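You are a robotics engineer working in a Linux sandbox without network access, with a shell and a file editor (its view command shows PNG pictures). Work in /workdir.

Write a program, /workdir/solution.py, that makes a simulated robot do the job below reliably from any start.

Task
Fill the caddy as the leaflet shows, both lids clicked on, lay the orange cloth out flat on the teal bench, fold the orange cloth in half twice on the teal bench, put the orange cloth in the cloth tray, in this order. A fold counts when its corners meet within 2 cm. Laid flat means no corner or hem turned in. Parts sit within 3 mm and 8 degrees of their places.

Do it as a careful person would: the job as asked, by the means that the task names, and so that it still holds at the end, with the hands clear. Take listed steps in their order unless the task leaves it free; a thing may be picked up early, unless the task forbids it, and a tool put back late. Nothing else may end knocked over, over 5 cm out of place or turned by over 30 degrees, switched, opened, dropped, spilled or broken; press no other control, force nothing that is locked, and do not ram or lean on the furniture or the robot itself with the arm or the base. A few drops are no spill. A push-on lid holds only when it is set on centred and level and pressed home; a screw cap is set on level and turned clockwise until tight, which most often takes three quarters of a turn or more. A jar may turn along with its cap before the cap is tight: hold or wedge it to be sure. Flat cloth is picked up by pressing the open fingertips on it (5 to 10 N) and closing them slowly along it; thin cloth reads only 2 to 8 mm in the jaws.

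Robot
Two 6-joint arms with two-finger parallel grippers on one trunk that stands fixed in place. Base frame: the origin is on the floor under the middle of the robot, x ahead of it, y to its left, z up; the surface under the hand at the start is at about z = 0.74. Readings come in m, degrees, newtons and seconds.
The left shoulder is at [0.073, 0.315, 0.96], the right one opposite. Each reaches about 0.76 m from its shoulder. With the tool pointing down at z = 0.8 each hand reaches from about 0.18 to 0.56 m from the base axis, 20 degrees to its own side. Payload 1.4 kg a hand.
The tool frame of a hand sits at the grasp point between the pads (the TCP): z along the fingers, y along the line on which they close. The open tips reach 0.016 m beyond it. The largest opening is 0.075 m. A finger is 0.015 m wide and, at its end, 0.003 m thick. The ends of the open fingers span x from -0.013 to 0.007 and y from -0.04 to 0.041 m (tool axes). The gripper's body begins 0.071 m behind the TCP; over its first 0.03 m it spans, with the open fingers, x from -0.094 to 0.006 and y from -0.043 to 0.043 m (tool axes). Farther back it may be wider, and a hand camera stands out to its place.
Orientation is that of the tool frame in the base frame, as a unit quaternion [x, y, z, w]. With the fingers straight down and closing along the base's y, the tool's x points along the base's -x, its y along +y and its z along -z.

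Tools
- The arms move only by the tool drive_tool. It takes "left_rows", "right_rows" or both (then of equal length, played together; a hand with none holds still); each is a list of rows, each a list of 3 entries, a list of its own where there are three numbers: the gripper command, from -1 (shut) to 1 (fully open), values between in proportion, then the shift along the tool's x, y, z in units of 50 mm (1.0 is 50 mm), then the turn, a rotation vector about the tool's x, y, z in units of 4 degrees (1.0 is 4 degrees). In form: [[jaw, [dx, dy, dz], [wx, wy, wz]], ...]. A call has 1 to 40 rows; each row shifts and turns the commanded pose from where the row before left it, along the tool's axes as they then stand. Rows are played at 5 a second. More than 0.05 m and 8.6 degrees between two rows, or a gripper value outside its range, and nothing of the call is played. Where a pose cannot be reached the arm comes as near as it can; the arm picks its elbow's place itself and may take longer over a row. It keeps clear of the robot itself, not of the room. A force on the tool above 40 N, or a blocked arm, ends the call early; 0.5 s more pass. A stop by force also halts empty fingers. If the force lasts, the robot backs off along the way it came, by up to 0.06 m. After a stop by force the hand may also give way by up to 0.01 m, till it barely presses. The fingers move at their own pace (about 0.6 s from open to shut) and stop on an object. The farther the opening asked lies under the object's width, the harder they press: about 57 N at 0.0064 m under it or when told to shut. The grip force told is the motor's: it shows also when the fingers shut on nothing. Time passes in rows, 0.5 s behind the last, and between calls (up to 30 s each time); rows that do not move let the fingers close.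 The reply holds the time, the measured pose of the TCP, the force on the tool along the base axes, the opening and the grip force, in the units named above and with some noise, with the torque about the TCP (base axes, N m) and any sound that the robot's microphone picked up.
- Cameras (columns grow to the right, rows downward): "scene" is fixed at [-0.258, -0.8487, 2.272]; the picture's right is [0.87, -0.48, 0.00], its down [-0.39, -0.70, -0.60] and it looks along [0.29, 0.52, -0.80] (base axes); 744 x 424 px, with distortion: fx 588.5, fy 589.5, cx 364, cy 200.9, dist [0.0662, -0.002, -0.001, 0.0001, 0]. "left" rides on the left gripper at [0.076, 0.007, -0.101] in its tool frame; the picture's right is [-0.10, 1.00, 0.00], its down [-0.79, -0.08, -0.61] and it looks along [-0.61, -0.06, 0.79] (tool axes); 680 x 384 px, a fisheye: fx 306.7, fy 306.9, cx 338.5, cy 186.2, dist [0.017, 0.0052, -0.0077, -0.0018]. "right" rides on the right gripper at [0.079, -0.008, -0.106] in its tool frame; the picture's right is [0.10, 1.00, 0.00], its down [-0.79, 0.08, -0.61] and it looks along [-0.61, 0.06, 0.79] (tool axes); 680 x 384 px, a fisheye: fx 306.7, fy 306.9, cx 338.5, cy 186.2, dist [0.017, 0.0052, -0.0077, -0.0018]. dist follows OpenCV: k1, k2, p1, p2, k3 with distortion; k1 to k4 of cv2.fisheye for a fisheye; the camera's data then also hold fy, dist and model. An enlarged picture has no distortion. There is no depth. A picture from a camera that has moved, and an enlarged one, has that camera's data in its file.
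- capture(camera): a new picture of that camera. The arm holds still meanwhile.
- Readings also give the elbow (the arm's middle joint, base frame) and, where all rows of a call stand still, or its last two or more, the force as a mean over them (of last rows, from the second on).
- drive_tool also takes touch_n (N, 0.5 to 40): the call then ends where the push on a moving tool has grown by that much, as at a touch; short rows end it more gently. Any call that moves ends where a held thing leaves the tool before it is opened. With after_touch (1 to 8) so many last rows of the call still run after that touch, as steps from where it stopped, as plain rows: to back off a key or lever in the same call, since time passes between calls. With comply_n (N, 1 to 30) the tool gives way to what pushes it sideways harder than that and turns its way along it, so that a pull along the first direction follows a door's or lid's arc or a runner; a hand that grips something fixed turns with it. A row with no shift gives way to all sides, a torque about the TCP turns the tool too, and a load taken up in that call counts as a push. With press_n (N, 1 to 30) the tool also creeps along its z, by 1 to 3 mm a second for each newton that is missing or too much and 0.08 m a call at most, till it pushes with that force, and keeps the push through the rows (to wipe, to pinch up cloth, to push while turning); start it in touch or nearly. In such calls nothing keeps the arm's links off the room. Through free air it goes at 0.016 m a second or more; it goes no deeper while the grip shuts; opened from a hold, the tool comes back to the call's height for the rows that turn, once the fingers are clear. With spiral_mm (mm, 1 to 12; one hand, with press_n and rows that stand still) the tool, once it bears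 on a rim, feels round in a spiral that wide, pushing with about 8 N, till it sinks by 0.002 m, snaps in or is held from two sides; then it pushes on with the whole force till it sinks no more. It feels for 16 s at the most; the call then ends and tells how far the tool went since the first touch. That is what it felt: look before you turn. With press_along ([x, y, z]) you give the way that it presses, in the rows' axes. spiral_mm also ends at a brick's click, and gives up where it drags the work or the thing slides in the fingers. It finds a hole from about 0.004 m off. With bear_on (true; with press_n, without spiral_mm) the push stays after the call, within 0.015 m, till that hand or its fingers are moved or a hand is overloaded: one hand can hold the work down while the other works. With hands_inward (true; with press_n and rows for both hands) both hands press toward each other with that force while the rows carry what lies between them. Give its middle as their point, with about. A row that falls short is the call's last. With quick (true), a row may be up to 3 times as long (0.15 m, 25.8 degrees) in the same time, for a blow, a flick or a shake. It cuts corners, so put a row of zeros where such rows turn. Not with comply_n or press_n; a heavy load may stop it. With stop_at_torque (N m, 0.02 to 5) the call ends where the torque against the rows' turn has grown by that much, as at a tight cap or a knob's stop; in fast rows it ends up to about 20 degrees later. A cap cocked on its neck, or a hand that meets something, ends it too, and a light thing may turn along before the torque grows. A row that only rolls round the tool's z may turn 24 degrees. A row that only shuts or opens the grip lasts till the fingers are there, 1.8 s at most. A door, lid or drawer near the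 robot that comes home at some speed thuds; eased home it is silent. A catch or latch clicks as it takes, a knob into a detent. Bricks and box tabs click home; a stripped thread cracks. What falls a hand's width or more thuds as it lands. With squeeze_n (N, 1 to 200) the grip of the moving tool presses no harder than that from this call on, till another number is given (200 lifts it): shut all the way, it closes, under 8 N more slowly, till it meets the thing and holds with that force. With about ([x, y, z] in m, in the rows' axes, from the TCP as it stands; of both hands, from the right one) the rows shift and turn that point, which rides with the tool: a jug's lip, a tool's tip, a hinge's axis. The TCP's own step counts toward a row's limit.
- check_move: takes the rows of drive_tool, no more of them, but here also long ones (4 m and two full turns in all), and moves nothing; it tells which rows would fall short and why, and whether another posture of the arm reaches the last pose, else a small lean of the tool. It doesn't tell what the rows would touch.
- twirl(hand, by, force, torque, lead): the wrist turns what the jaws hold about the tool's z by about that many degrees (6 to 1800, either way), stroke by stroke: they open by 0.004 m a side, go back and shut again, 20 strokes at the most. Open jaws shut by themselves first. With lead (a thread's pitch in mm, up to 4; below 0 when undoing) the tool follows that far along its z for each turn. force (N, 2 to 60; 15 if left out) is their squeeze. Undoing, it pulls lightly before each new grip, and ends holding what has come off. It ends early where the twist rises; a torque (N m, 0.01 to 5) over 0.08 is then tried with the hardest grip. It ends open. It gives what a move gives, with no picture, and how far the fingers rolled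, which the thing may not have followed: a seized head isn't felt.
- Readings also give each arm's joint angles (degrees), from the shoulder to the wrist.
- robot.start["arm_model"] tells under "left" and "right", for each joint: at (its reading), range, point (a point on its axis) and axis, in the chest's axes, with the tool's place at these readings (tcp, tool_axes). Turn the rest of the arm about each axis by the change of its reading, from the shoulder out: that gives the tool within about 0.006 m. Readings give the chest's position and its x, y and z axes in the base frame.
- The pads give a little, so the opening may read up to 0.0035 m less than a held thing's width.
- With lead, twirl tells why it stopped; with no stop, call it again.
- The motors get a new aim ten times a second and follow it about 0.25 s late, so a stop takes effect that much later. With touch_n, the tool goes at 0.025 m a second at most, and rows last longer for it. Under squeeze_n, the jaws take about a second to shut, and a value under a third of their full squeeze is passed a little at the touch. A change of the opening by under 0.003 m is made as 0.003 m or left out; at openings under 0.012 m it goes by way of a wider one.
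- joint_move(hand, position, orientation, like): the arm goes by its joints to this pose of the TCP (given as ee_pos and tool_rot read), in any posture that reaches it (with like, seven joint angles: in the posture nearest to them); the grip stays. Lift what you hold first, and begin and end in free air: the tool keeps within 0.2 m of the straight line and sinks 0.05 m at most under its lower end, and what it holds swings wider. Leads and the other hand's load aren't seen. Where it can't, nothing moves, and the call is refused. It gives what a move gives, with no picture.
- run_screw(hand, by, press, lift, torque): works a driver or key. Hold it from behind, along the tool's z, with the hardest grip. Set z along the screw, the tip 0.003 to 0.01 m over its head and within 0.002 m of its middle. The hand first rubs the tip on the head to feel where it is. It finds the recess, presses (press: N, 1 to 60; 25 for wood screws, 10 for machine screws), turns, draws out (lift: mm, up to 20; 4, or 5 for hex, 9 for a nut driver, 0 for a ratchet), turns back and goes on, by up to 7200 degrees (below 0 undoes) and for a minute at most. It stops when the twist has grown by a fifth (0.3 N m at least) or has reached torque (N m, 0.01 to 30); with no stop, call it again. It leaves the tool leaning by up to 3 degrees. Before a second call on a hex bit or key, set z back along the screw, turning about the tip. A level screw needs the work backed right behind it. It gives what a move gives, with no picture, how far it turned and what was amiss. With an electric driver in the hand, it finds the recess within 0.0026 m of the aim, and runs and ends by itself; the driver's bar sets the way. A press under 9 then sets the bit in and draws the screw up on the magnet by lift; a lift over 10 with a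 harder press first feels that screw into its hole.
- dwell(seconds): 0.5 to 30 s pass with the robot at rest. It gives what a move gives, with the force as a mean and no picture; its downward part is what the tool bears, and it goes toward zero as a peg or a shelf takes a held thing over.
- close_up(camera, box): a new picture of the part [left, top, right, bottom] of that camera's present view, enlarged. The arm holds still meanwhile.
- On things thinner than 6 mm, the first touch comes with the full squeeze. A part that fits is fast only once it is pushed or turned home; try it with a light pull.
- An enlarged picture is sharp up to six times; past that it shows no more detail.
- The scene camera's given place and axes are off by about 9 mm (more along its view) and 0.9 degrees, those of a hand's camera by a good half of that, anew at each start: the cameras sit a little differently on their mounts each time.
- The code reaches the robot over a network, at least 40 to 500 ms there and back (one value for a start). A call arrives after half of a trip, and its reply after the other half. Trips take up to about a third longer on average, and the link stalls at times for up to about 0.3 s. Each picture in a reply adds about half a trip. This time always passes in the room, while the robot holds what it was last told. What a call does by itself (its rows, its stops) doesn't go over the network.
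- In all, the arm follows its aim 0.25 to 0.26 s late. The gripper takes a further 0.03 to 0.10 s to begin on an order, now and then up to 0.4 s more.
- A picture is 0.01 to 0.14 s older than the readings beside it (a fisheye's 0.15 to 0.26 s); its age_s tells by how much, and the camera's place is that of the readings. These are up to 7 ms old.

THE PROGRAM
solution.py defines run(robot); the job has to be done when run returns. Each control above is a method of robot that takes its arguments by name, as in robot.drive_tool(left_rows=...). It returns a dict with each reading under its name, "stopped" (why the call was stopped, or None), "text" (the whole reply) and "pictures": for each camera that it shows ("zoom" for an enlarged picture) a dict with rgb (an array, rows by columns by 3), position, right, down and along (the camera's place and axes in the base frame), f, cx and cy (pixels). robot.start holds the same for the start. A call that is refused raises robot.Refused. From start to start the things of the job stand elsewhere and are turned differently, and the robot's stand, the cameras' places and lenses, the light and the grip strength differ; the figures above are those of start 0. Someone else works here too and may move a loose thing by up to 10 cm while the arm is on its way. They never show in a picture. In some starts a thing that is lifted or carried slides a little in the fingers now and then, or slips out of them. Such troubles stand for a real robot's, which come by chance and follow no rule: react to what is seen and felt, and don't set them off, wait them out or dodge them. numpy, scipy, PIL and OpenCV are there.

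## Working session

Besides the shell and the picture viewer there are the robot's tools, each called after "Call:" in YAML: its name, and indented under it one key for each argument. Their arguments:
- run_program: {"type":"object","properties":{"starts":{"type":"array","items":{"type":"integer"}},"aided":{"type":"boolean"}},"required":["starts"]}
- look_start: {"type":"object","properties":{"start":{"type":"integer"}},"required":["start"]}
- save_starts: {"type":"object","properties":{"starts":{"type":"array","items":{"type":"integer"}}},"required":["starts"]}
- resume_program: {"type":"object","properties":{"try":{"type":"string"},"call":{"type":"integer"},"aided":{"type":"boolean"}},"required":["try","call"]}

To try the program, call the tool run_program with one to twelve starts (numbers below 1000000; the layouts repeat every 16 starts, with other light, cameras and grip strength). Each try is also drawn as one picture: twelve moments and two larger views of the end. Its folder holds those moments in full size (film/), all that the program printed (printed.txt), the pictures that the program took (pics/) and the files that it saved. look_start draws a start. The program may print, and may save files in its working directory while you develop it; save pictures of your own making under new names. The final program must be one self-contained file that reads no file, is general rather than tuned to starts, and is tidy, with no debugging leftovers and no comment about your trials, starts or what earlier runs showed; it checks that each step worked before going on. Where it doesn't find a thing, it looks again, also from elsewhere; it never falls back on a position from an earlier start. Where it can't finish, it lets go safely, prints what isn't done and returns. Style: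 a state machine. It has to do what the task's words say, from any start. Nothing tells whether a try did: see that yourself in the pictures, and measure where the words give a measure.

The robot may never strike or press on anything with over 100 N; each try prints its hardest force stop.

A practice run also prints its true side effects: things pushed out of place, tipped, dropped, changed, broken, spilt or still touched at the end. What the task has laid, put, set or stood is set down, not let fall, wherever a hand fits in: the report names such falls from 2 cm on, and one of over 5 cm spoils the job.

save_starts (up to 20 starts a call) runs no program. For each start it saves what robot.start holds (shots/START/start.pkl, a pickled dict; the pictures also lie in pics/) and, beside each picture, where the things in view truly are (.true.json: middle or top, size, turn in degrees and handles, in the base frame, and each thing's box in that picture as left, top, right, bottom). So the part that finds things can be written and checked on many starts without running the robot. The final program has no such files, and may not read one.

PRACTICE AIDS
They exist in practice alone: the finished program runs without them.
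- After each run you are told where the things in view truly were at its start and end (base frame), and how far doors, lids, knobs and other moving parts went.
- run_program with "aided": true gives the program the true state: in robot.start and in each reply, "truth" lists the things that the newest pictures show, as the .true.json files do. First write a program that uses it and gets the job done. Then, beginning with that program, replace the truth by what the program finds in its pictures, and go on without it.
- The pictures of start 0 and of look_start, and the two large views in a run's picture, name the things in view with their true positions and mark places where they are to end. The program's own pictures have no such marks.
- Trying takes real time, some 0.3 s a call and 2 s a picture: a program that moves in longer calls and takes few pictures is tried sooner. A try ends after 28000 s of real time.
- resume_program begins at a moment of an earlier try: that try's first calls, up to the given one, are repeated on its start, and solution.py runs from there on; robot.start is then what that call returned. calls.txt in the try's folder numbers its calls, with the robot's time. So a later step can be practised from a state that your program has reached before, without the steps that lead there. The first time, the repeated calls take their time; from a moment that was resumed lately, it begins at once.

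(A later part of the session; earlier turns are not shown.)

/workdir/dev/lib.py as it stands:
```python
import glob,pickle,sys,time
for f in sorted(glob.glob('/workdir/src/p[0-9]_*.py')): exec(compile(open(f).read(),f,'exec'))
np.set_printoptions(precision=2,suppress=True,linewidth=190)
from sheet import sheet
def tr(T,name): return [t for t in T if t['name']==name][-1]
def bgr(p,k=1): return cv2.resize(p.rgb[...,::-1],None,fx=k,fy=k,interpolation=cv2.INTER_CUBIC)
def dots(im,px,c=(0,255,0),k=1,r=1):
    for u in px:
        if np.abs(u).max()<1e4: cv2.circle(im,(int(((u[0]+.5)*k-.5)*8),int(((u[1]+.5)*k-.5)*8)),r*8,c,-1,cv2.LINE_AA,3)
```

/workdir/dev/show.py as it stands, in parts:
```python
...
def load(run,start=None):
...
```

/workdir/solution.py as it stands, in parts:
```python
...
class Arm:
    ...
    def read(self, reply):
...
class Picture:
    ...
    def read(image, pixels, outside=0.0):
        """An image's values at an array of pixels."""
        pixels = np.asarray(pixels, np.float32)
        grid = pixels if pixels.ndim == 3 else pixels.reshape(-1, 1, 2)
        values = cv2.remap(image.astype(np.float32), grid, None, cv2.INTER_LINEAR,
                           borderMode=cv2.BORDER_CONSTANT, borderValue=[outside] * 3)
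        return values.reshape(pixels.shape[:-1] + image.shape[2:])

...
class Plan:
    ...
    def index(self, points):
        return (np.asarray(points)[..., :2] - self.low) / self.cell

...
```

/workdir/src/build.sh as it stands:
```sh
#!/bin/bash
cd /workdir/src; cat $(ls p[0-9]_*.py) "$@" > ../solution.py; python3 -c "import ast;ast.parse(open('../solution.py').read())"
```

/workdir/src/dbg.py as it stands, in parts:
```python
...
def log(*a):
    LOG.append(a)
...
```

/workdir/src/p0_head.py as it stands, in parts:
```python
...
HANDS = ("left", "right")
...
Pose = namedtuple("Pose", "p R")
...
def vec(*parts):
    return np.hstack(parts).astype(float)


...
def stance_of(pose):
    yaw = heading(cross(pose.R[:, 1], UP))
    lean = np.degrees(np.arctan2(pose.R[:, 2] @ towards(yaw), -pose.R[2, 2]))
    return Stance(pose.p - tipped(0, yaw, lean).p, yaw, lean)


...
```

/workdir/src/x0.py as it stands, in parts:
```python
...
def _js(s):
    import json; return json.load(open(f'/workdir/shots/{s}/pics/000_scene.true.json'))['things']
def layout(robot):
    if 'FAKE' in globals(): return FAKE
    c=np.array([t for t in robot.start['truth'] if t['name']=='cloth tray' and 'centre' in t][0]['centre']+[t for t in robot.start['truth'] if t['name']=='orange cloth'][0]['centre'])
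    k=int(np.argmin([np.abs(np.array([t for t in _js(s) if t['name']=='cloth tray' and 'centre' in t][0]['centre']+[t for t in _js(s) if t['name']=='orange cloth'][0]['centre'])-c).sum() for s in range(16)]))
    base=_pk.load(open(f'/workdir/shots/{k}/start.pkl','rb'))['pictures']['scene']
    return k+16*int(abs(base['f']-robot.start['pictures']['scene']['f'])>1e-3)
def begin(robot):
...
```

```bash
cd /workdir/src; python3 - <<'E'
s=open('x0.py').read()
a=s.index("    c=np.array([t for t in robot.start['truth'] if t['name']=='cloth tray'"); b=s.index("    base=_pk")
s=s[:a]+"""    def key(T): return np.array([t for t in T if t['name']=='orange cloth'][0]['own_corners'])
    k=int(np.argmin([np.abs(key(_js(s))-key(robot.start['truth'])).sum() for s in range(16)]))
"""+s[b:]
open('x0.py','w').write(s)
E
./build.sh dbg.py x0.py x3.py; cd /tmp; python3 - <<'E'
import pickle,json,glob
G={'__name__':'sol'}; exec(open('/workdir/solution.py').read(),G)
class R: pass
for s in range(16):
    r=R(); r.start=pickle.load(open(f'/workdir/shots/{s}/start.pkl','rb')); r.start['truth']=G['_js'](s); print(G['layout'](r),end=' ')
for s in (0,16,2,18): print(json.load(open(glob.glob(f'/workdir/runs/022_start{s}/pics/000_scene.json')[0]))['f'] if glob.glob(f'/workdir/runs/022_start{s}/pics/000_scene.json') else glob.glob(f'/workdir/runs/022_start{s}/*'), pickle.load(open(f'/workdir/shots/{s%16}/start.pkl','rb'))['pictures']['scene']['f'])
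E
grep -n "def gauge" -A3 /workdir/src/dbg.py
```

```text
0 1 2 3 4 5 6 7 8 9 10 11 12 13 14 15 588.5 588.5
588.5 588.5
582.6 582.6
588.5 582.6
28:def gauge(m):
29-    if 'centre' not in truth(m,'cloth tray'): m.truth['cloth tray']['centre']=m.truth['cloth tray']['top']
30-    return vec((m.survey.pose_of('caddy').p[:2] - truth(m, 'cleaning caddy')['centre'][:2] + m.survey.pose_of('tray').p[:2] - truth(m, 'cloth tray')['centre'][:2]) / 2, 0)
31-class _P(_pk.Pickler):
```

```bash
cd /tmp; python3 - <<'E'
import pickle,json,glob
for s in (0,16,2,18,20,24,28,31):
    d=json.load(open(f'/workdir/runs/022_start{s}/pics/000_scene.json')); b=pickle.load(open(f'/workdir/shots/{s%16}/start.pkl','rb'))['pictures']['scene']; print(s,d['position'],b['position'],d['cx'],b['cx'])
E
cd /workdir/src; sed -i "s/int(abs(base\['f'\]-robot.start\['pictures'\]\['scene'\]\['f'\])>1e-3)/int(norm(np.array(base['position'])-robot.start['pictures']['scene']['position'])>1e-3)/" x0.py; grep -n "16\*int" x0.py; ./build.sh dbg.py x0.py x3.py
```

```text
0 [-0.258, -0.8487, 2.272] [-0.258  -0.8487  2.272 ] 364.0 364.0
16 [0.0164, -1.1989, 1.2018] [-0.258  -0.8487  2.272 ] 364.0 364.0
2 [0.0047, -0.8417, 1.1496] [ 0.0047 -0.8417  1.1496] 364.0 364.0
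18 [-0.2937, -0.7774, 2.2784] [ 0.0047 -0.8417  1.1496] 364.0 364.0
20 [0.0225, -0.0015, 1.4744] [0.0258 0.0078 1.4777] 364.0 364.0
24 [0.023, -0.0121, 1.4757] [ 0.0208 -0.0155  1.4745] 364.0 364.0
28 [0.0315, 0.0038, 1.4831] [ 0.0342 -0.0037  1.4862] 364.0 364.0
31 [-0.0641, 0.4603, 2.155] [-0.0162  0.4527  2.1718] 364.0 364.0
13:    return k+16*int(norm(np.array(base['position'])-robot.start['pictures']['scene']['position'])>1e-3)
```

Call:
run_program:
  starts: [0,2,4,8,12,15,16,18,20,24,28,31]
  aided: true

```text
start 0: the program ran to its end; ended at 137 s after 60 calls; force stops 0; side effects: none; picture: runs/023_start0/film.png
truly, at the start (base frame, m): blue pump dispenser middle [0.301, 0.291, 0.777], turned 115.0 degrees; white swab tube middle [0.367, 0.352, 0.779], turned 116.0 degrees; yellow cleaner dropper middle [0.385, 0.423, 0.785], turned -160.0 degrees; red dust blower middle [0.371, 0.285, 0.79], turned 88.0 degrees; steel dispenser lid middle [0.235, 0.328, 0.747], turned -95.0 degrees; green tube lid middle [0.36, 0.19, 0.747], turned -172.0 degrees; orange cloth middle [0.378, -0.047, 0.756], its own corners [[0.403, -0.012, 0.741], [0.451, -0.062, 0.741], [0.28, -0.117, 0.741], [0.263, 0.033, 0.743]], 31% lying open; teal bench top [0.49, 0.1, 0.74], turned -90.0 degrees; cloth tray top [0.385, -0.3, 0.744], turned -90.0 degrees; cleaning caddy middle [0.485, 0.36, 0.753], turned -90.0 degrees; cloth tray middle [0.385, -0.3, 0.752], turned -90.0 degrees
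truly, at the end (base frame, m): blue pump dispenser middle [0.301, 0.291, 0.777], turned 115.0 degrees; white swab tube middle [0.367, 0.352, 0.779], turned 116.0 degrees; yellow cleaner dropper middle [0.385, 0.423, 0.785], turned -160.0 degrees; red dust blower middle [0.371, 0.285, 0.79], turned 88.0 degrees; steel dispenser lid middle [0.235, 0.328, 0.747], turned -95.0 degrees; green tube lid middle [0.36, 0.19, 0.747], turned -172.0 degrees; orange cloth middle [0.392, -0.041, 0.747], its own corners [[0.566, 0.046, 0.741], [0.513, -0.073, 0.756], [0.275, -0.14, 0.752], [0.28, 0.123, 0.745]], 62% lying open; teal bench top [0.49, 0.1, 0.74], turned -90.0 degrees; cloth tray top [0.385, -0.3, 0.744], turned -90.0 degrees; cloth tray middle [0.385, -0.3, 0.752], turned -90.0 degrees; cleaning caddy middle [0.485, 0.36, 0.753], turned -90.0 degrees; leaflet middle [0.657, 0.419, 0.873], turned -84.0 degrees
EXC Trouble('a move was stopped: None')

start 2: the program ran to its end; ended at 257 s after 108 calls; force stops 0; side effects: none; picture: runs/023_start2/film.png
truly, at the start (base frame, m): blue pump dispenser middle [0.413, 0.322, 0.777], turned -68.0 degrees; white swab tube middle [0.389, 0.248, 0.779], turned -22.0 degrees; yellow cleaner dropper middle [0.452, 0.469, 0.785], turned -152.0 degrees; red dust blower middle [0.48, 0.157, 0.79], turned -32.0 degrees; steel dispenser lid middle [0.352, 0.42, 0.747], turned -159.0 degrees; green tube lid middle [0.309, 0.345, 0.747], turned 142.0 degrees; orange cloth middle [0.433, -0.058, 0.758], its own corners [[0.456, -0.034, 0.741], [0.484, -0.102, 0.741], [0.317, -0.062, 0.741], [0.383, 0.083, 0.742]], 31% lying open; teal bench top [0.54, 0.05, 0.74], turned -90.0 degrees; cloth tray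 top [0.435, -0.35, 0.744], turned -90.0 degrees; cleaning caddy middle [0.535, 0.31, 0.753], turned -90.0 degrees; cloth tray middle [0.435, -0.35, 0.752], turned -90.0 degrees; leaflet middle [0.71, 0.327, 0.873], turned -91.0 degrees
truly, at the end (base frame, m): blue pump dispenser middle [0.413, 0.322, 0.777], turned -68.0 degrees; white swab tube middle [0.389, 0.248, 0.779], turned -22.0 degrees; yellow cleaner dropper middle [0.452, 0.469, 0.785], turned -152.0 degrees; red dust blower middle [0.48, 0.157, 0.79], turned -32.0 degrees; steel dispenser lid middle [0.352, 0.42, 0.747], turned -159.0 degrees; green tube lid middle [0.309, 0.345, 0.747], turned 142.0 degrees; orange cloth middle [0.447, -0.067, 0.743], its own corners [[0.29, 0.081, 0.741], [0.578, 0.079, 0.741], [0.598, -0.182, 0.759], [0.308, -0.232, 0.747]], 92% lying open; teal bench top [0.54, 0.05, 0.74], turned -90.0 degrees; cloth tray top [0.435, -0.35, 0.744], turned -90.0 degrees; cloth tray middle [0.435, -0.35, 0.752], turned -90.0 degrees; cleaning caddy middle [0.535, 0.31, 0.753], turned -90.0 degrees; leaflet middle [0.71, 0.327, 0.873], turned -91.0 degrees
EXC Trouble('a move was stopped: None')

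start 4: the program ran to its end; ended at 383 s after 156 calls; force stops 0; side effects: none; picture: runs/023_start4/film.png
truly, at the start (base frame, m): blue pump dispenser middle [0.353, 0.221, 0.777], turned -99.0 degrees; white swab tube middle [0.337, 0.405, 0.779], turned -62.0 degrees; yellow cleaner dropper middle [0.336, 0.497, 0.785], turned -129.0 degrees; red dust blower middle [0.235, 0.38, 0.79], turned -4.0 degrees; steel dispenser lid middle [0.251, 0.295, 0.747], turned -146.0 degrees; green tube lid middle [0.488, 0.452, 0.747], turned 153.0 degrees; orange cloth middle [0.409, -0.073, 0.757], its own corners [[0.433, -0.067, 0.741], [0.447, -0.13, 0.74], [0.293, -0.056, 0.741], [0.367, 0.072, 0.742]], 31% lying open; teal bench top [0.49, 0.05, 0.74], turned -90.0 degrees; cloth tray top [0.385, -0.35, 0.744], turned -90.0 degrees; cleaning caddy middle [0.485, 0.31, 0.753], turned -90.0 degrees; cloth tray middle [0.385, -0.35, 0.752], turned -90.0 degrees; leaflet middle [0.649, 0.372, 0.873], turned -93.0 degrees
truly, at the end (base frame, m): blue pump dispenser middle [0.353, 0.221, 0.777], turned -99.0 degrees; white swab tube middle [0.337, 0.405, 0.779], turned -62.0 degrees; yellow cleaner dropper middle [0.336, 0.497, 0.785], turned -129.0 degrees; red dust blower middle [0.235, 0.38, 0.79], turned -4.0 degrees; steel dispenser lid middle [0.251, 0.295, 0.747], turned -146.0 degrees; green tube lid middle [0.488, 0.452, 0.747], turned 153.0 degrees; orange cloth middle [0.359, -0.351, 0.754], its own corners [[0.382, -0.274, 0.748], [0.432, -0.254, 0.745], [0.498, -0.37, 0.746], [0.381, -0.288, 0.745]], 31% lying open; teal bench top [0.49, 0.05, 0.74], turned -90.0 degrees; cloth tray top [0.385, -0.35, 0.744], turned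 -90.0 degrees; cloth tray middle [0.385, -0.35, 0.752], turned -90.0 degrees; cleaning caddy middle [0.485, 0.31, 0.753], turned -90.0 degrees; leaflet middle [0.649, 0.372, 0.873], turned -93.0 degrees

start 8: the program ran to its end; ended at 225 s after 88 calls; force stops 0; side effects: none; picture: runs/023_start8/film.png
truly, at the start (base frame, m): blue pump dispenser middle [0.388, 0.235, 0.777], turned -68.0 degrees; white swab tube middle [0.254, 0.307, 0.779], turned 134.0 degrees; yellow cleaner dropper middle [0.346, 0.366, 0.785], turned -122.0 degrees; red dust blower middle [0.467, 0.152, 0.79], turned 127.0 degrees; steel dispenser lid middle [0.299, 0.154, 0.747], turned 71.0 degrees; green tube lid middle [0.482, 0.479, 0.747], turned 112.0 degrees; orange cloth middle [0.379, -0.032, 0.758], its own corners [[0.409, -0.001, 0.741], [0.431, -0.084, 0.74], [0.26, -0.059, 0.741], [0.309, 0.101, 0.743]], 31% lying open; teal bench top [0.49, 0.05, 0.74], turned -90.0 degrees; cloth tray top [0.385, -0.35, 0.744], turned -90.0 degrees; cleaning caddy middle [0.485, 0.31, 0.753], turned -90.0 degrees; cloth tray middle [0.385, -0.35, 0.752], turned -90.0 degrees; leaflet middle [0.674, 0.42, 0.873], turned -92.0 degrees
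truly, at the end (base frame, m): blue pump dispenser middle [0.388, 0.235, 0.777], turned -68.0 degrees; white swab tube middle [0.254, 0.307, 0.779], turned 134.0 degrees; yellow cleaner dropper middle [0.346, 0.366, 0.785], turned -122.0 degrees; red dust blower middle [0.467, 0.152, 0.79], turned 127.0 degrees; steel dispenser lid middle [0.299, 0.154, 0.747], turned 71.0 degrees; orange cloth middle [0.398, -0.077, 0.743], its own corners [[0.256, 0.082, 0.757], [0.564, 0.058, 0.741], [0.513, -0.203, 0.745], [0.25, -0.206, 0.742]], 88% lying open; teal bench top [0.49, 0.05, 0.74], turned -90.0 degrees; cloth tray top [0.385, -0.35, 0.744], turned -90.0 degrees; cloth tray middle [0.385, -0.35, 0.752], turned -90.0 degrees; cleaning caddy middle [0.485, 0.31, 0.753], turned -90.0 degrees
EXC Trouble('a move was stopped: stopped in row 5 (left hand): the arm was blocked (arm near the other arm); the commanded pose is now the measured one')

start 12: the program ran to its end; ended at 127 s after 61 calls; force stops 0; side effects: none; picture: runs/023_start12/film.png
truly, at the start (base frame, m): blue pump dispenser middle [0.287, 0.403, 0.777], turned 1.0 degrees; white swab tube middle [0.476, 0.091, 0.779], turned -144.0 degrees; yellow cleaner dropper middle [0.287, 0.254, 0.785], turned 0.0 degrees; red dust blower middle [0.446, 0.199, 0.79], turned -69.0 degrees; steel dispenser lid middle [0.358, 0.328, 0.747], turned -155.0 degrees; green tube lid middle [0.465, 0.405, 0.747], turned 152.0 degrees; orange cloth middle [0.415, -0.126, 0.756], its own corners [[0.437, -0.106, 0.749], [0.487, -0.173, 0.74], [0.288, -0.174, 0.741], [0.343, 0.011, 0.742]], 33% lying open; teal bench top [0.54, 0.0, 0.74], turned -90.0 degrees; cloth tray top [0.435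, -0.4, 0.744], turned -90.0 degrees; cleaning caddy middle [0.535, 0.26, 0.753], turned -90.0 degrees; cloth tray middle [0.435, -0.4, 0.752], turned -90.0 degrees
truly, at the end (base frame, m): blue pump dispenser middle [0.287, 0.403, 0.777], turned 1.0 degrees; white swab tube middle [0.476, 0.091, 0.779], turned -144.0 degrees; yellow cleaner dropper middle [0.287, 0.254, 0.785], turned 0.0 degrees; red dust blower middle [0.446, 0.199, 0.79], turned -69.0 degrees; steel dispenser lid middle [0.358, 0.328, 0.747], turned -155.0 degrees; green tube lid middle [0.465, 0.405, 0.747], turned 152.0 degrees; orange cloth middle [0.436, -0.123, 0.743], its own corners [[0.605, 0.024, 0.741], [0.556, -0.277, 0.748], [0.29, -0.249, 0.747], [0.293, 0.021, 0.741]], 86% lying open; teal bench top [0.54, 0.0, 0.74], turned -90.0 degrees; cloth tray top [0.435, -0.4, 0.744], turned -90.0 degrees; cleaning caddy middle [0.535, 0.26, 0.753], turned -90.0 degrees; cloth tray middle [0.435, -0.4, 0.752], turned -90.0 degrees; leaflet middle [0.693, 0.371, 0.873], turned -91.0 degrees
EXC Trouble('a move was stopped: None')

start 15: the program ran to its end; ended at 331 s after 133 calls; force stops 0; side effects: wiping cloth is still touched; picture: runs/023_start15/film.png
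truly, at the start (base frame, m): blue pump dispenser middle [0.392, 0.356, 0.777], turned -26.0 degrees; white swab tube middle [0.351, 0.418, 0.779], turned 91.0 degrees; yellow cleaner dropper middle [0.483, 0.571, 0.785], turned 5.0 degrees; red dust blower middle [0.448, 0.204, 0.79], turned -113.0 degrees; steel dispenser lid middle [0.279, 0.338, 0.747], turned -62.0 degrees; green tube lid middle [0.328, 0.493, 0.747], turned 177.0 degrees; orange cloth middle [0.458, -0.008, 0.756], its own corners [[0.499, 0.055, 0.741], [0.535, -0.02, 0.741], [0.359, -0.071, 0.741], [0.341, 0.103, 0.743]], 34% lying open; teal bench top [0.49, 0.1, 0.74], turned -90.0 degrees; cloth tray top [0.385, -0.3, 0.744], turned -90.0 degrees; cleaning caddy middle [0.485, 0.36, 0.753], turned -90.0 degrees; cloth tray middle [0.385, -0.3, 0.752], turned -90.0 degrees; leaflet middle [0.68, 0.434, 0.873], turned -91.0 degrees
truly, at the end (base frame, m): blue pump dispenser middle [0.392, 0.356, 0.777], turned -26.0 degrees; white swab tube middle [0.351, 0.418, 0.779], turned 91.0 degrees; yellow cleaner dropper middle [0.483, 0.571, 0.785], turned 5.0 degrees; red dust blower middle [0.448, 0.204, 0.79], turned -113.0 degrees; steel dispenser lid middle [0.279, 0.338, 0.747], turned -62.0 degrees; green tube lid middle [0.328, 0.493, 0.747], turned 177.0 degrees; orange cloth middle [0.401, -0.04, 0.747], its own corners [[0.346, 0.114, 0.755], [0.537, -0.001, 0.748], [0.295, -0.104, 0.774], [0.322, -0.177, 0.741]], 48% lying open; teal bench top [0.49, 0.1, 0.74], turned -90.0 degrees; cleaning caddy middle [0.485, 0.36, 0.753], turned -90.0 degrees; cloth tray middle [0.385, -0.3, 0.752], turned -90.0 degrees; leaflet middle [0.68, 0.434, 0.873], turned -91.0 degrees
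EXC Trouble('the right hand finds no room at [ 0.409 -0.185  0.752]')

start 16: the program ran to its end; ended at 161 s after 73 calls; force stops 0; side effects: none; picture: runs/023_start16/film.png
truly, at the start (base frame, m): blue pump dispenser middle [0.301, 0.291, 0.777], turned 115.0 degrees; white swab tube middle [0.367, 0.352, 0.779], turned 116.0 degrees; yellow cleaner dropper middle [0.385, 0.423, 0.785], turned -160.0 degrees; red dust blower middle [0.371, 0.285, 0.79], turned 88.0 degrees; steel dispenser lid middle [0.235, 0.328, 0.747], turned -95.0 degrees; green tube lid middle [0.36, 0.19, 0.747], turned -172.0 degrees; orange cloth middle [0.378, -0.047, 0.756], its own corners [[0.403, -0.012, 0.741], [0.451, -0.062, 0.741], [0.28, -0.117, 0.741], [0.263, 0.033, 0.743]], 31% lying open; teal bench top [0.49, 0.1, 0.74], turned -90.0 degrees; cloth tray top [0.385, -0.3, 0.744], turned -90.0 degrees; cleaning caddy middle [0.485, 0.36, 0.753], turned -90.0 degrees; leaflet middle [0.657, 0.419, 0.873], turned -84.0 degrees; cloth tray middle [0.385, -0.3, 0.752], turned -90.0 degrees
truly, at the end (base frame, m): blue pump dispenser middle [0.301, 0.291, 0.777], turned 115.0 degrees; white swab tube middle [0.367, 0.352, 0.779], turned 116.0 degrees; yellow cleaner dropper middle [0.385, 0.423, 0.785], turned -160.0 degrees; red dust blower middle [0.371, 0.285, 0.79], turned 88.0 degrees; steel dispenser lid middle [0.235, 0.328, 0.747], turned -95.0 degrees; green tube lid middle [0.36, 0.19, 0.747], turned -172.0 degrees; orange cloth middle [0.408, -0.035, 0.745], its own corners [[0.572, 0.102, 0.741], [0.504, -0.182, 0.741], [0.303, -0.129, 0.741], [0.274, 0.124, 0.742]], 80% lying open; teal bench top [0.49, 0.1, 0.74],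 turned -90.0 degrees; cloth tray top [0.385, -0.3, 0.744], turned -90.0 degrees; cleaning caddy middle [0.485, 0.36, 0.753], turned -90.0 degrees; leaflet middle [0.657, 0.419, 0.873], turned -84.0 degrees; cloth tray middle [0.385, -0.3, 0.752], turned -90.0 degrees
EXC Trouble('a move was stopped: None')

start 18: the program ran to its end; ended at 262 s after 101 calls; force stops 0; side effects: none; picture: runs/023_start18/film.png
truly, at the start (base frame, m): blue pump dispenser middle [0.413, 0.322, 0.777], turned -68.0 degrees; white swab tube middle [0.389, 0.248, 0.779], turned -22.0 degrees; yellow cleaner dropper middle [0.452, 0.469, 0.785], turned -152.0 degrees; red dust blower middle [0.48, 0.157, 0.79], turned -32.0 degrees; steel dispenser lid middle [0.352, 0.42, 0.747], turned -159.0 degrees; green tube lid middle [0.309, 0.345, 0.747], turned 142.0 degrees; orange cloth middle [0.433, -0.058, 0.758], its own corners [[0.456, -0.034, 0.741], [0.484, -0.102, 0.741], [0.317, -0.062, 0.741], [0.383, 0.083, 0.742]], 31% lying open; teal bench top [0.54, 0.05, 0.74], turned -90.0 degrees; cloth tray top [0.435, -0.35, 0.744], turned -90.0 degrees; cleaning caddy middle [0.535, 0.31, 0.753], turned -90.0 degrees; leaflet middle [0.71, 0.327, 0.873], turned -91.0 degrees; cloth tray middle [0.435, -0.35, 0.752], turned -90.0 degrees
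truly, at the end (base frame, m): blue pump dispenser middle [0.413, 0.322, 0.777], turned -68.0 degrees; white swab tube middle [0.389, 0.248, 0.779], turned -22.0 degrees; yellow cleaner dropper middle [0.452, 0.469, 0.785], turned -152.0 degrees; red dust blower middle [0.48, 0.157, 0.79], turned -32.0 degrees; steel dispenser lid middle [0.352, 0.42, 0.747], turned -159.0 degrees; green tube lid middle [0.309, 0.345, 0.747], turned 142.0 degrees; orange cloth middle [0.447, -0.064, 0.742], its own corners [[0.285, 0.089, 0.741], [0.586, 0.085, 0.741], [0.587, -0.181, 0.749], [0.317, -0.216, 0.74]], 94% lying open; teal bench top [0.54, 0.05, 0.74], turned -90.0 degrees; cloth tray top [0.435, -0.35, 0.744], turned -90.0 degrees; cloth tray middle [0.435, -0.35, 0.752], turned -90.0 degrees; cleaning caddy middle [0.535, 0.31, 0.753], turned -90.0 degrees; leaflet middle [0.71, 0.327, 0.873], turned -91.0 degrees
EXC Trouble('a move was stopped: None')

start 20: the program ran to its end; ended at 377 s after 160 calls; force stops 0; side effects: none; picture: runs/023_start20/film.png
truly, at the start (base frame, m): blue pump dispenser middle [0.353, 0.221, 0.777], turned -99.0 degrees; white swab tube middle [0.337, 0.405, 0.779], turned -62.0 degrees; yellow cleaner dropper middle [0.336, 0.497, 0.785], turned -129.0 degrees; red dust blower middle [0.235, 0.38, 0.79], turned -4.0 degrees; steel dispenser lid middle [0.251, 0.295, 0.747], turned -146.0 degrees; green tube lid middle [0.488, 0.452, 0.747], turned 153.0 degrees; orange cloth middle [0.409, -0.073, 0.757], its own corners [[0.433, -0.067, 0.741], [0.447, -0.13, 0.74], [0.293, -0.056, 0.741], [0.367, 0.072, 0.742]], 31% lying open; teal bench top [0.49, 0.05, 0.74], turned -90.0 degrees; cloth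 tray top [0.385, -0.35, 0.744], turned -90.0 degrees; cleaning caddy middle [0.485, 0.31, 0.753], turned -90.0 degrees; leaflet middle [0.649, 0.372, 0.873], turned -93.0 degrees; cloth tray middle [0.385, -0.35, 0.752], turned -90.0 degrees
truly, at the end (base frame, m): blue pump dispenser middle [0.353, 0.221, 0.777], turned -99.0 degrees; white swab tube middle [0.337, 0.405, 0.779], turned -62.0 degrees; yellow cleaner dropper middle [0.336, 0.497, 0.785], turned -129.0 degrees; red dust blower middle [0.235, 0.38, 0.79], turned -4.0 degrees; steel dispenser lid middle [0.251, 0.295, 0.747], turned -146.0 degrees; green tube lid middle [0.488, 0.452, 0.747], turned 153.0 degrees; orange cloth middle [0.367, -0.298, 0.756], its own corners [[0.367, -0.13, 0.746], [0.435, -0.187, 0.741], [0.44, -0.38, 0.745], [0.339, -0.317, 0.745]], 39% lying open; teal bench top [0.49, 0.05, 0.74], turned -90.0 degrees; cloth tray top [0.385, -0.35, 0.744], turned -90.0 degrees; cloth tray middle [0.385, -0.35, 0.752], turned -90.0 degrees; cleaning caddy middle [0.485, 0.31, 0.753], turned -90.0 degrees; leaflet middle [0.649, 0.372, 0.873], turned -93.0 degrees

start 24: the program ran to its end; ended at 150 s after 60 calls; force stops 0; side effects: none; picture: runs/023_start24/film.png
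truly, at the start (base frame, m): blue pump dispenser middle [0.388, 0.235, 0.777], turned -68.0 degrees; white swab tube middle [0.254, 0.307, 0.779], turned 134.0 degrees; yellow cleaner dropper middle [0.346, 0.366, 0.785], turned -122.0 degrees; red dust blower middle [0.467, 0.152, 0.79], turned 127.0 degrees; steel dispenser lid middle [0.299, 0.154, 0.747], turned 71.0 degrees; green tube lid middle [0.482, 0.479, 0.747], turned 112.0 degrees; orange cloth middle [0.379, -0.032, 0.758], its own corners [[0.409, -0.001, 0.741], [0.431, -0.084, 0.74], [0.26, -0.059, 0.741], [0.309, 0.101, 0.743]], 31% lying open; teal bench top [0.49, 0.05, 0.74], turned -90.0 degrees; cloth tray top [0.385, -0.35, 0.744], turned -90.0 degrees; cleaning caddy middle [0.485, 0.31, 0.753], turned -90.0 degrees; cloth tray middle [0.385, -0.35, 0.752], turned -90.0 degrees; leaflet middle [0.674, 0.42, 0.873], turned -92.0 degrees
truly, at the end (base frame, m): blue pump dispenser middle [0.388, 0.235, 0.777], turned -68.0 degrees; yellow cleaner dropper middle [0.346, 0.366, 0.785], turned -122.0 degrees; red dust blower middle [0.467, 0.152, 0.79], turned 127.0 degrees; steel dispenser lid middle [0.299, 0.154, 0.747], turned 71.0 degrees; green tube lid middle [0.482, 0.479, 0.747], turned 112.0 degrees; orange cloth middle [0.414, -0.065, 0.745], its own corners [[0.544, 0.063, 0.741], [0.551, -0.216, 0.741], [0.247, -0.184, 0.748], [0.273, 0.078, 0.741]], 81% lying open; teal bench top [0.49, 0.05, 0.74], turned -90.0 degrees; cloth tray top [0.385, -0.35, 0.744], turned -90.0 degrees; cloth tray middle [0.385, -0.35, 0.752], turned -90.0 degrees
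EXC Trouble('a move was stopped: None')

start 28: the program ran to its end; ended at 144 s after 61 calls; force stops 0; side effects: none; picture: runs/023_start28/film.png
truly, at the start (base frame, m): blue pump dispenser middle [0.287, 0.403, 0.777], turned 1.0 degrees; white swab tube middle [0.476, 0.091, 0.779], turned -144.0 degrees; yellow cleaner dropper middle [0.287, 0.254, 0.785], turned 0.0 degrees; red dust blower middle [0.446, 0.199, 0.79], turned -69.0 degrees; steel dispenser lid middle [0.358, 0.328, 0.747], turned -155.0 degrees; green tube lid middle [0.465, 0.405, 0.747], turned 152.0 degrees; orange cloth middle [0.415, -0.126, 0.756], its own corners [[0.437, -0.106, 0.749], [0.487, -0.173, 0.74], [0.288, -0.174, 0.741], [0.343, 0.011, 0.742]], 33% lying open; teal bench top [0.54, 0.0, 0.74], turned -90.0 degrees; cloth tray top [0.435, -0.4, 0.744], turned -90.0 degrees; cleaning caddy middle [0.535, 0.26, 0.753], turned -90.0 degrees; cloth tray middle [0.435, -0.4, 0.752], turned -90.0 degrees; leaflet middle [0.693, 0.371, 0.873], turned -91.0 degrees
truly, at the end (base frame, m): blue pump dispenser middle [0.287, 0.403, 0.777], turned 1.0 degrees; white swab tube middle [0.476, 0.091, 0.779], turned -144.0 degrees; yellow cleaner dropper middle [0.287, 0.254, 0.785], turned 0.0 degrees; red dust blower middle [0.446, 0.199, 0.79], turned -69.0 degrees; steel dispenser lid middle [0.358, 0.328, 0.747], turned -155.0 degrees; green tube lid middle [0.465, 0.405, 0.747], turned 152.0 degrees; orange cloth middle [0.441, -0.12, 0.745], its own corners [[0.603, 0.028, 0.741], [0.57, -0.252, 0.741], [0.286, -0.234, 0.761], [0.295, 0.013, 0.743]], 81% lying open; teal bench top [0.54, 0.0, 0.74], turned -90.0 degrees; cloth tray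 top [0.435, -0.4, 0.744], turned -90.0 degrees; cleaning caddy middle [0.535, 0.26, 0.753], turned -90.0 degrees; cloth tray middle [0.435, -0.4, 0.752], turned -90.0 degrees; leaflet middle [0.693, 0.371, 0.873], turned -91.0 degrees
EXC Trouble('a move was stopped: None')

start 31: the program ran to its end; ended at 131 s after 63 calls; force stops 0; side effects: none; picture: runs/023_start31/film.png
truly, at the start (base frame, m): blue pump dispenser middle [0.392, 0.356, 0.777], turned -26.0 degrees; white swab tube middle [0.351, 0.418, 0.779], turned 91.0 degrees; yellow cleaner dropper middle [0.483, 0.571, 0.785], turned 5.0 degrees; red dust blower middle [0.448, 0.204, 0.79], turned -113.0 degrees; steel dispenser lid middle [0.279, 0.338, 0.747], turned -62.0 degrees; green tube lid middle [0.328, 0.493, 0.747], turned 177.0 degrees; orange cloth middle [0.458, -0.008, 0.756], its own corners [[0.499, 0.055, 0.741], [0.535, -0.02, 0.741], [0.359, -0.071, 0.741], [0.341, 0.103, 0.743]], 34% lying open; teal bench top [0.49, 0.1, 0.74], turned -90.0 degrees; cloth tray top [0.385, -0.3, 0.744], turned -90.0 degrees; cleaning caddy middle [0.485, 0.36, 0.753], turned -90.0 degrees; cloth tray middle [0.385, -0.3, 0.752], turned -90.0 degrees; leaflet middle [0.68, 0.434, 0.873], turned -91.0 degrees
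truly, at the end (base frame, m): blue pump dispenser middle [0.392, 0.356, 0.777], turned -26.0 degrees; white swab tube middle [0.351, 0.418, 0.779], turned 91.0 degrees; yellow cleaner dropper middle [0.483, 0.571, 0.785], turned 5.0 degrees; red dust blower middle [0.448, 0.204, 0.79], turned -113.0 degrees; steel dispenser lid middle [0.279, 0.338, 0.747], turned -62.0 degrees; green tube lid middle [0.328, 0.493, 0.747], turned 177.0 degrees; orange cloth middle [0.431, -0.023, 0.747], its own corners [[0.585, 0.039, 0.741], [0.548, -0.005, 0.757], [0.288, -0.11, 0.749], [0.29, 0.107, 0.751]], 60% lying open; teal bench top [0.49, 0.1, 0.74], turned -90.0 degrees; cloth tray top [0.385, -0.3, 0.744], turned -90.0 degrees; cloth tray middle [0.385, -0.3, 0.752], turned -90.0 degrees; cleaning caddy middle [0.485, 0.36, 0.753], turned -90.0 degrees
EXC Trouble('a move was stopped: None')
```

```bash
cd /workdir/dev; cat > cuts.py <<'E'
from show import *
import re
for d in sorted(glob.glob('/workdir/runs/%03d_start*'%int(sys.argv[1])),key=lambda s:int(s.split('start')[1])):
    LOG=pickle.load(open(d+'/log.pkl','rb')); prev=None
    for e in LOG:
        if e[0]=='call' and 'left_ee_pos' in e[4]:
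            r=e[4]
            if r['stopped'] or 'out of reach' in r['text']:
                st=[stance_of(Pose(np.array(r[h+'_ee_pos']),Rotation.from_quat(r[h+'_tool_rot']).as_matrix())) for h in HANDS]
                print(d.split('start')[1],e[1],'rows',len(e[3].get('left_rows') or e[3].get('right_rows') or []),str(r['stopped'] or re.findall(r'[^\n]*out of reach.*',r['text'])[0])[:110],*[vec(s.tip*100,s.yaw,s.lean).round().astype(int) for s in st])
E
python3 cuts.py 23; python3 seen.py 23 220
```

```text
0 41 rows 10 stopped in row 4 (left hand): the held thing left the tool; the commanded pose is now the measured one [ 27   1  74 -59  28] [ 30 -13  74  15  -3]
0 60 rows 10 right hand out of reach, approached as far as the arm can: row 4 (row 4: the arm would meet the other arm; sho [ 41   9  95 -65  12] [34 -7 93 49  7]
2 45 rows 10 stopped in row 9 (left hand): the held thing left the tool; the commanded pose is now the measured one [ 38   5  74 -33   1] [33 -8 75 43 31]
2 108 rows 10 left hand out of reach, approached as far as the arm can: row 10 (row 10: the arm would meet the other arm; sh [ 32  -8  83 -25  24] [56 -6 84  2 25]
4 41 rows 10 stopped in row 3 (right hand): the held thing left the tool; the commanded pose is now the measured one [ 37   4  74 -27   1] [ 29 -10  74  44  22]
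4 87 rows 10 stopped in row 9 (right hand): the held thing left the tool; the commanded pose is now the measured one [ 56   4  74 -48  22] [ 53 -23  74  41  -1]
4 131 rows 40 left hand out of reach, approached as far as the arm can: row 23 (row 23: the arm would meet the other arm; sh [ 34  -6  90 -22  47] [45 -5 90 54  6]
4 146 rows 10 stopped in row 5 (right hand): the held thing left the tool; the commanded pose is now the measured one [28 40 98 25 -1] [39 -1 74  0 -2]
8 88 rows 10 stopped in row 5 (left hand): the arm was blocked (arm near the other arm); the commanded pose is now the meas [ 38   5  95 -60   9] [ 34 -14  96  52   4]
12 43 rows 10 stopped in row 9 (left hand): the held thing left the tool; the commanded pose is now the measured one [ 34  -2  74 -27   2] [ 30 -17  74  57  27]
12 61 rows 13 right hand out of reach, approached as far as the arm can: row 7 (row 7: the arm would meet the other arm; sho [ 48  -2  89 -62  23] [ 35 -12  93  27   8]
15 42 rows 10 stopped in row 2 (left hand): the held thing left the tool; the commanded pose is now the measured one [ 35   7  75 -54  32] [38 -7 74 20  2]
15 50 rows 6 left hand out of reach, approached as far as the arm can: row 1 (row 1: the arm can't take that pose from this [ 30   6  75 -66  15] [ 30 -10  75   2   0]
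15 66 rows 10 stopped in row 4 (right hand): the held thing left the tool; the commanded pose is now the measured one [ 56   8  75 -78  18] [31  9 75 32 17]
15 68 rows 32 left hand out of reach, approached as far as the arm can: row 3 (row 3: the arm would meet the other arm; shor [ 55   7  77 -79  17] [32  9 77 31 20]
15 73 rows 6 left hand out of reach, approached as far as the arm can: row 1 (row 1: the arm can't take that pose from this [31 10 75 11  4] [ 30 -12  74 102   3]
15 112 rows 10 stopped in row 8 (right hand): the held thing left the tool; the commanded pose is now the measured one [ 57   9  75 -39  22] [ 59 -14  74  47  21]
15 113 rows 2 stopped in row 1 (right hand): the held thing left the tool; the commanded pose is now the measured one [ 57   9  75 -39  22] [ 59 -14  74  48  21]
16 73 rows 10 left hand out of reach, approached as far as the arm can: row 9 (row 9: the arm would meet the other arm; shor [ 52   9  85 -84  22] [30  8 85 37 15]
18 41 rows 10 stopped in row 9 (left hand): the held thing left the tool; the commanded pose is now the measured one [ 38   5  74 -26   1] [33 -8 75 44 27]
18 65 rows 10 stopped in row 6 (right hand): the held thing left the tool; the commanded pose is now the measured one [ 58   3  75 -73  30] [30  5 74  1 10]
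18 101 rows 10 right hand out of reach, approached as far as the arm can: row 9 (row 9: the arm would meet the other arm; sho [ 32  -7  83 -21  23] [57 -5 85 10 25]
20 41 rows 10 stopped in row 3 (right hand): the held thing left the tool; the commanded pose is now the measured one [ 37   4  74 -27   0] [29 -9 74 39 22]
20 66 rows 10 stopped in row 9 (left hand): the held thing left the tool; the commanded pose is now the measured one [ 56   6  74 -70  26] [ 29   4  75 -10   1]
20 89 rows 10 stopped in row 9 (left hand): the held thing left the tool; the commanded pose is now the measured one [ 56   5  74 -46  22] [ 53 -20  74  44   4]
20 132 rows 10 stopped in row 7 (right hand): the held thing left the tool; the commanded pose is now the measured one [ 33  -7  75 -36  42] [45 -6 74 42 -1]
20 134 rows 40 left hand out of reach, approached as far as the arm can: row 13 (row 13: the arm would meet the other arm; sh [ 33  -7  82 -35  42] [45 -6 82 42 -3]
24 60 rows 10 left hand out of reach, approached as far as the arm can: row 7 (row 7: the arm would meet the other arm; shor [ 32 -10  90 -41  12] [ 48 -20  91  76   3]
28 43 rows 10 stopped in row 5 (right hand): the held thing left the tool; the commanded pose is now the measured one [ 34  -2  74 -28   2] [ 30 -16  75  49  27]
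28 61 rows 12 right hand out of reach, approached as far as the arm can: row 6 (row 6: the arm would meet the other arm; sho [ 47  -2  90 -60  22] [ 35 -12  93  31   9]
31 63 rows 10 right hand out of reach, approached as far as the arm can: row 4 (row 4: the arm would meet the other arm; sho [ 43   7  95 -61  17] [35 -6 95 52 11]
```

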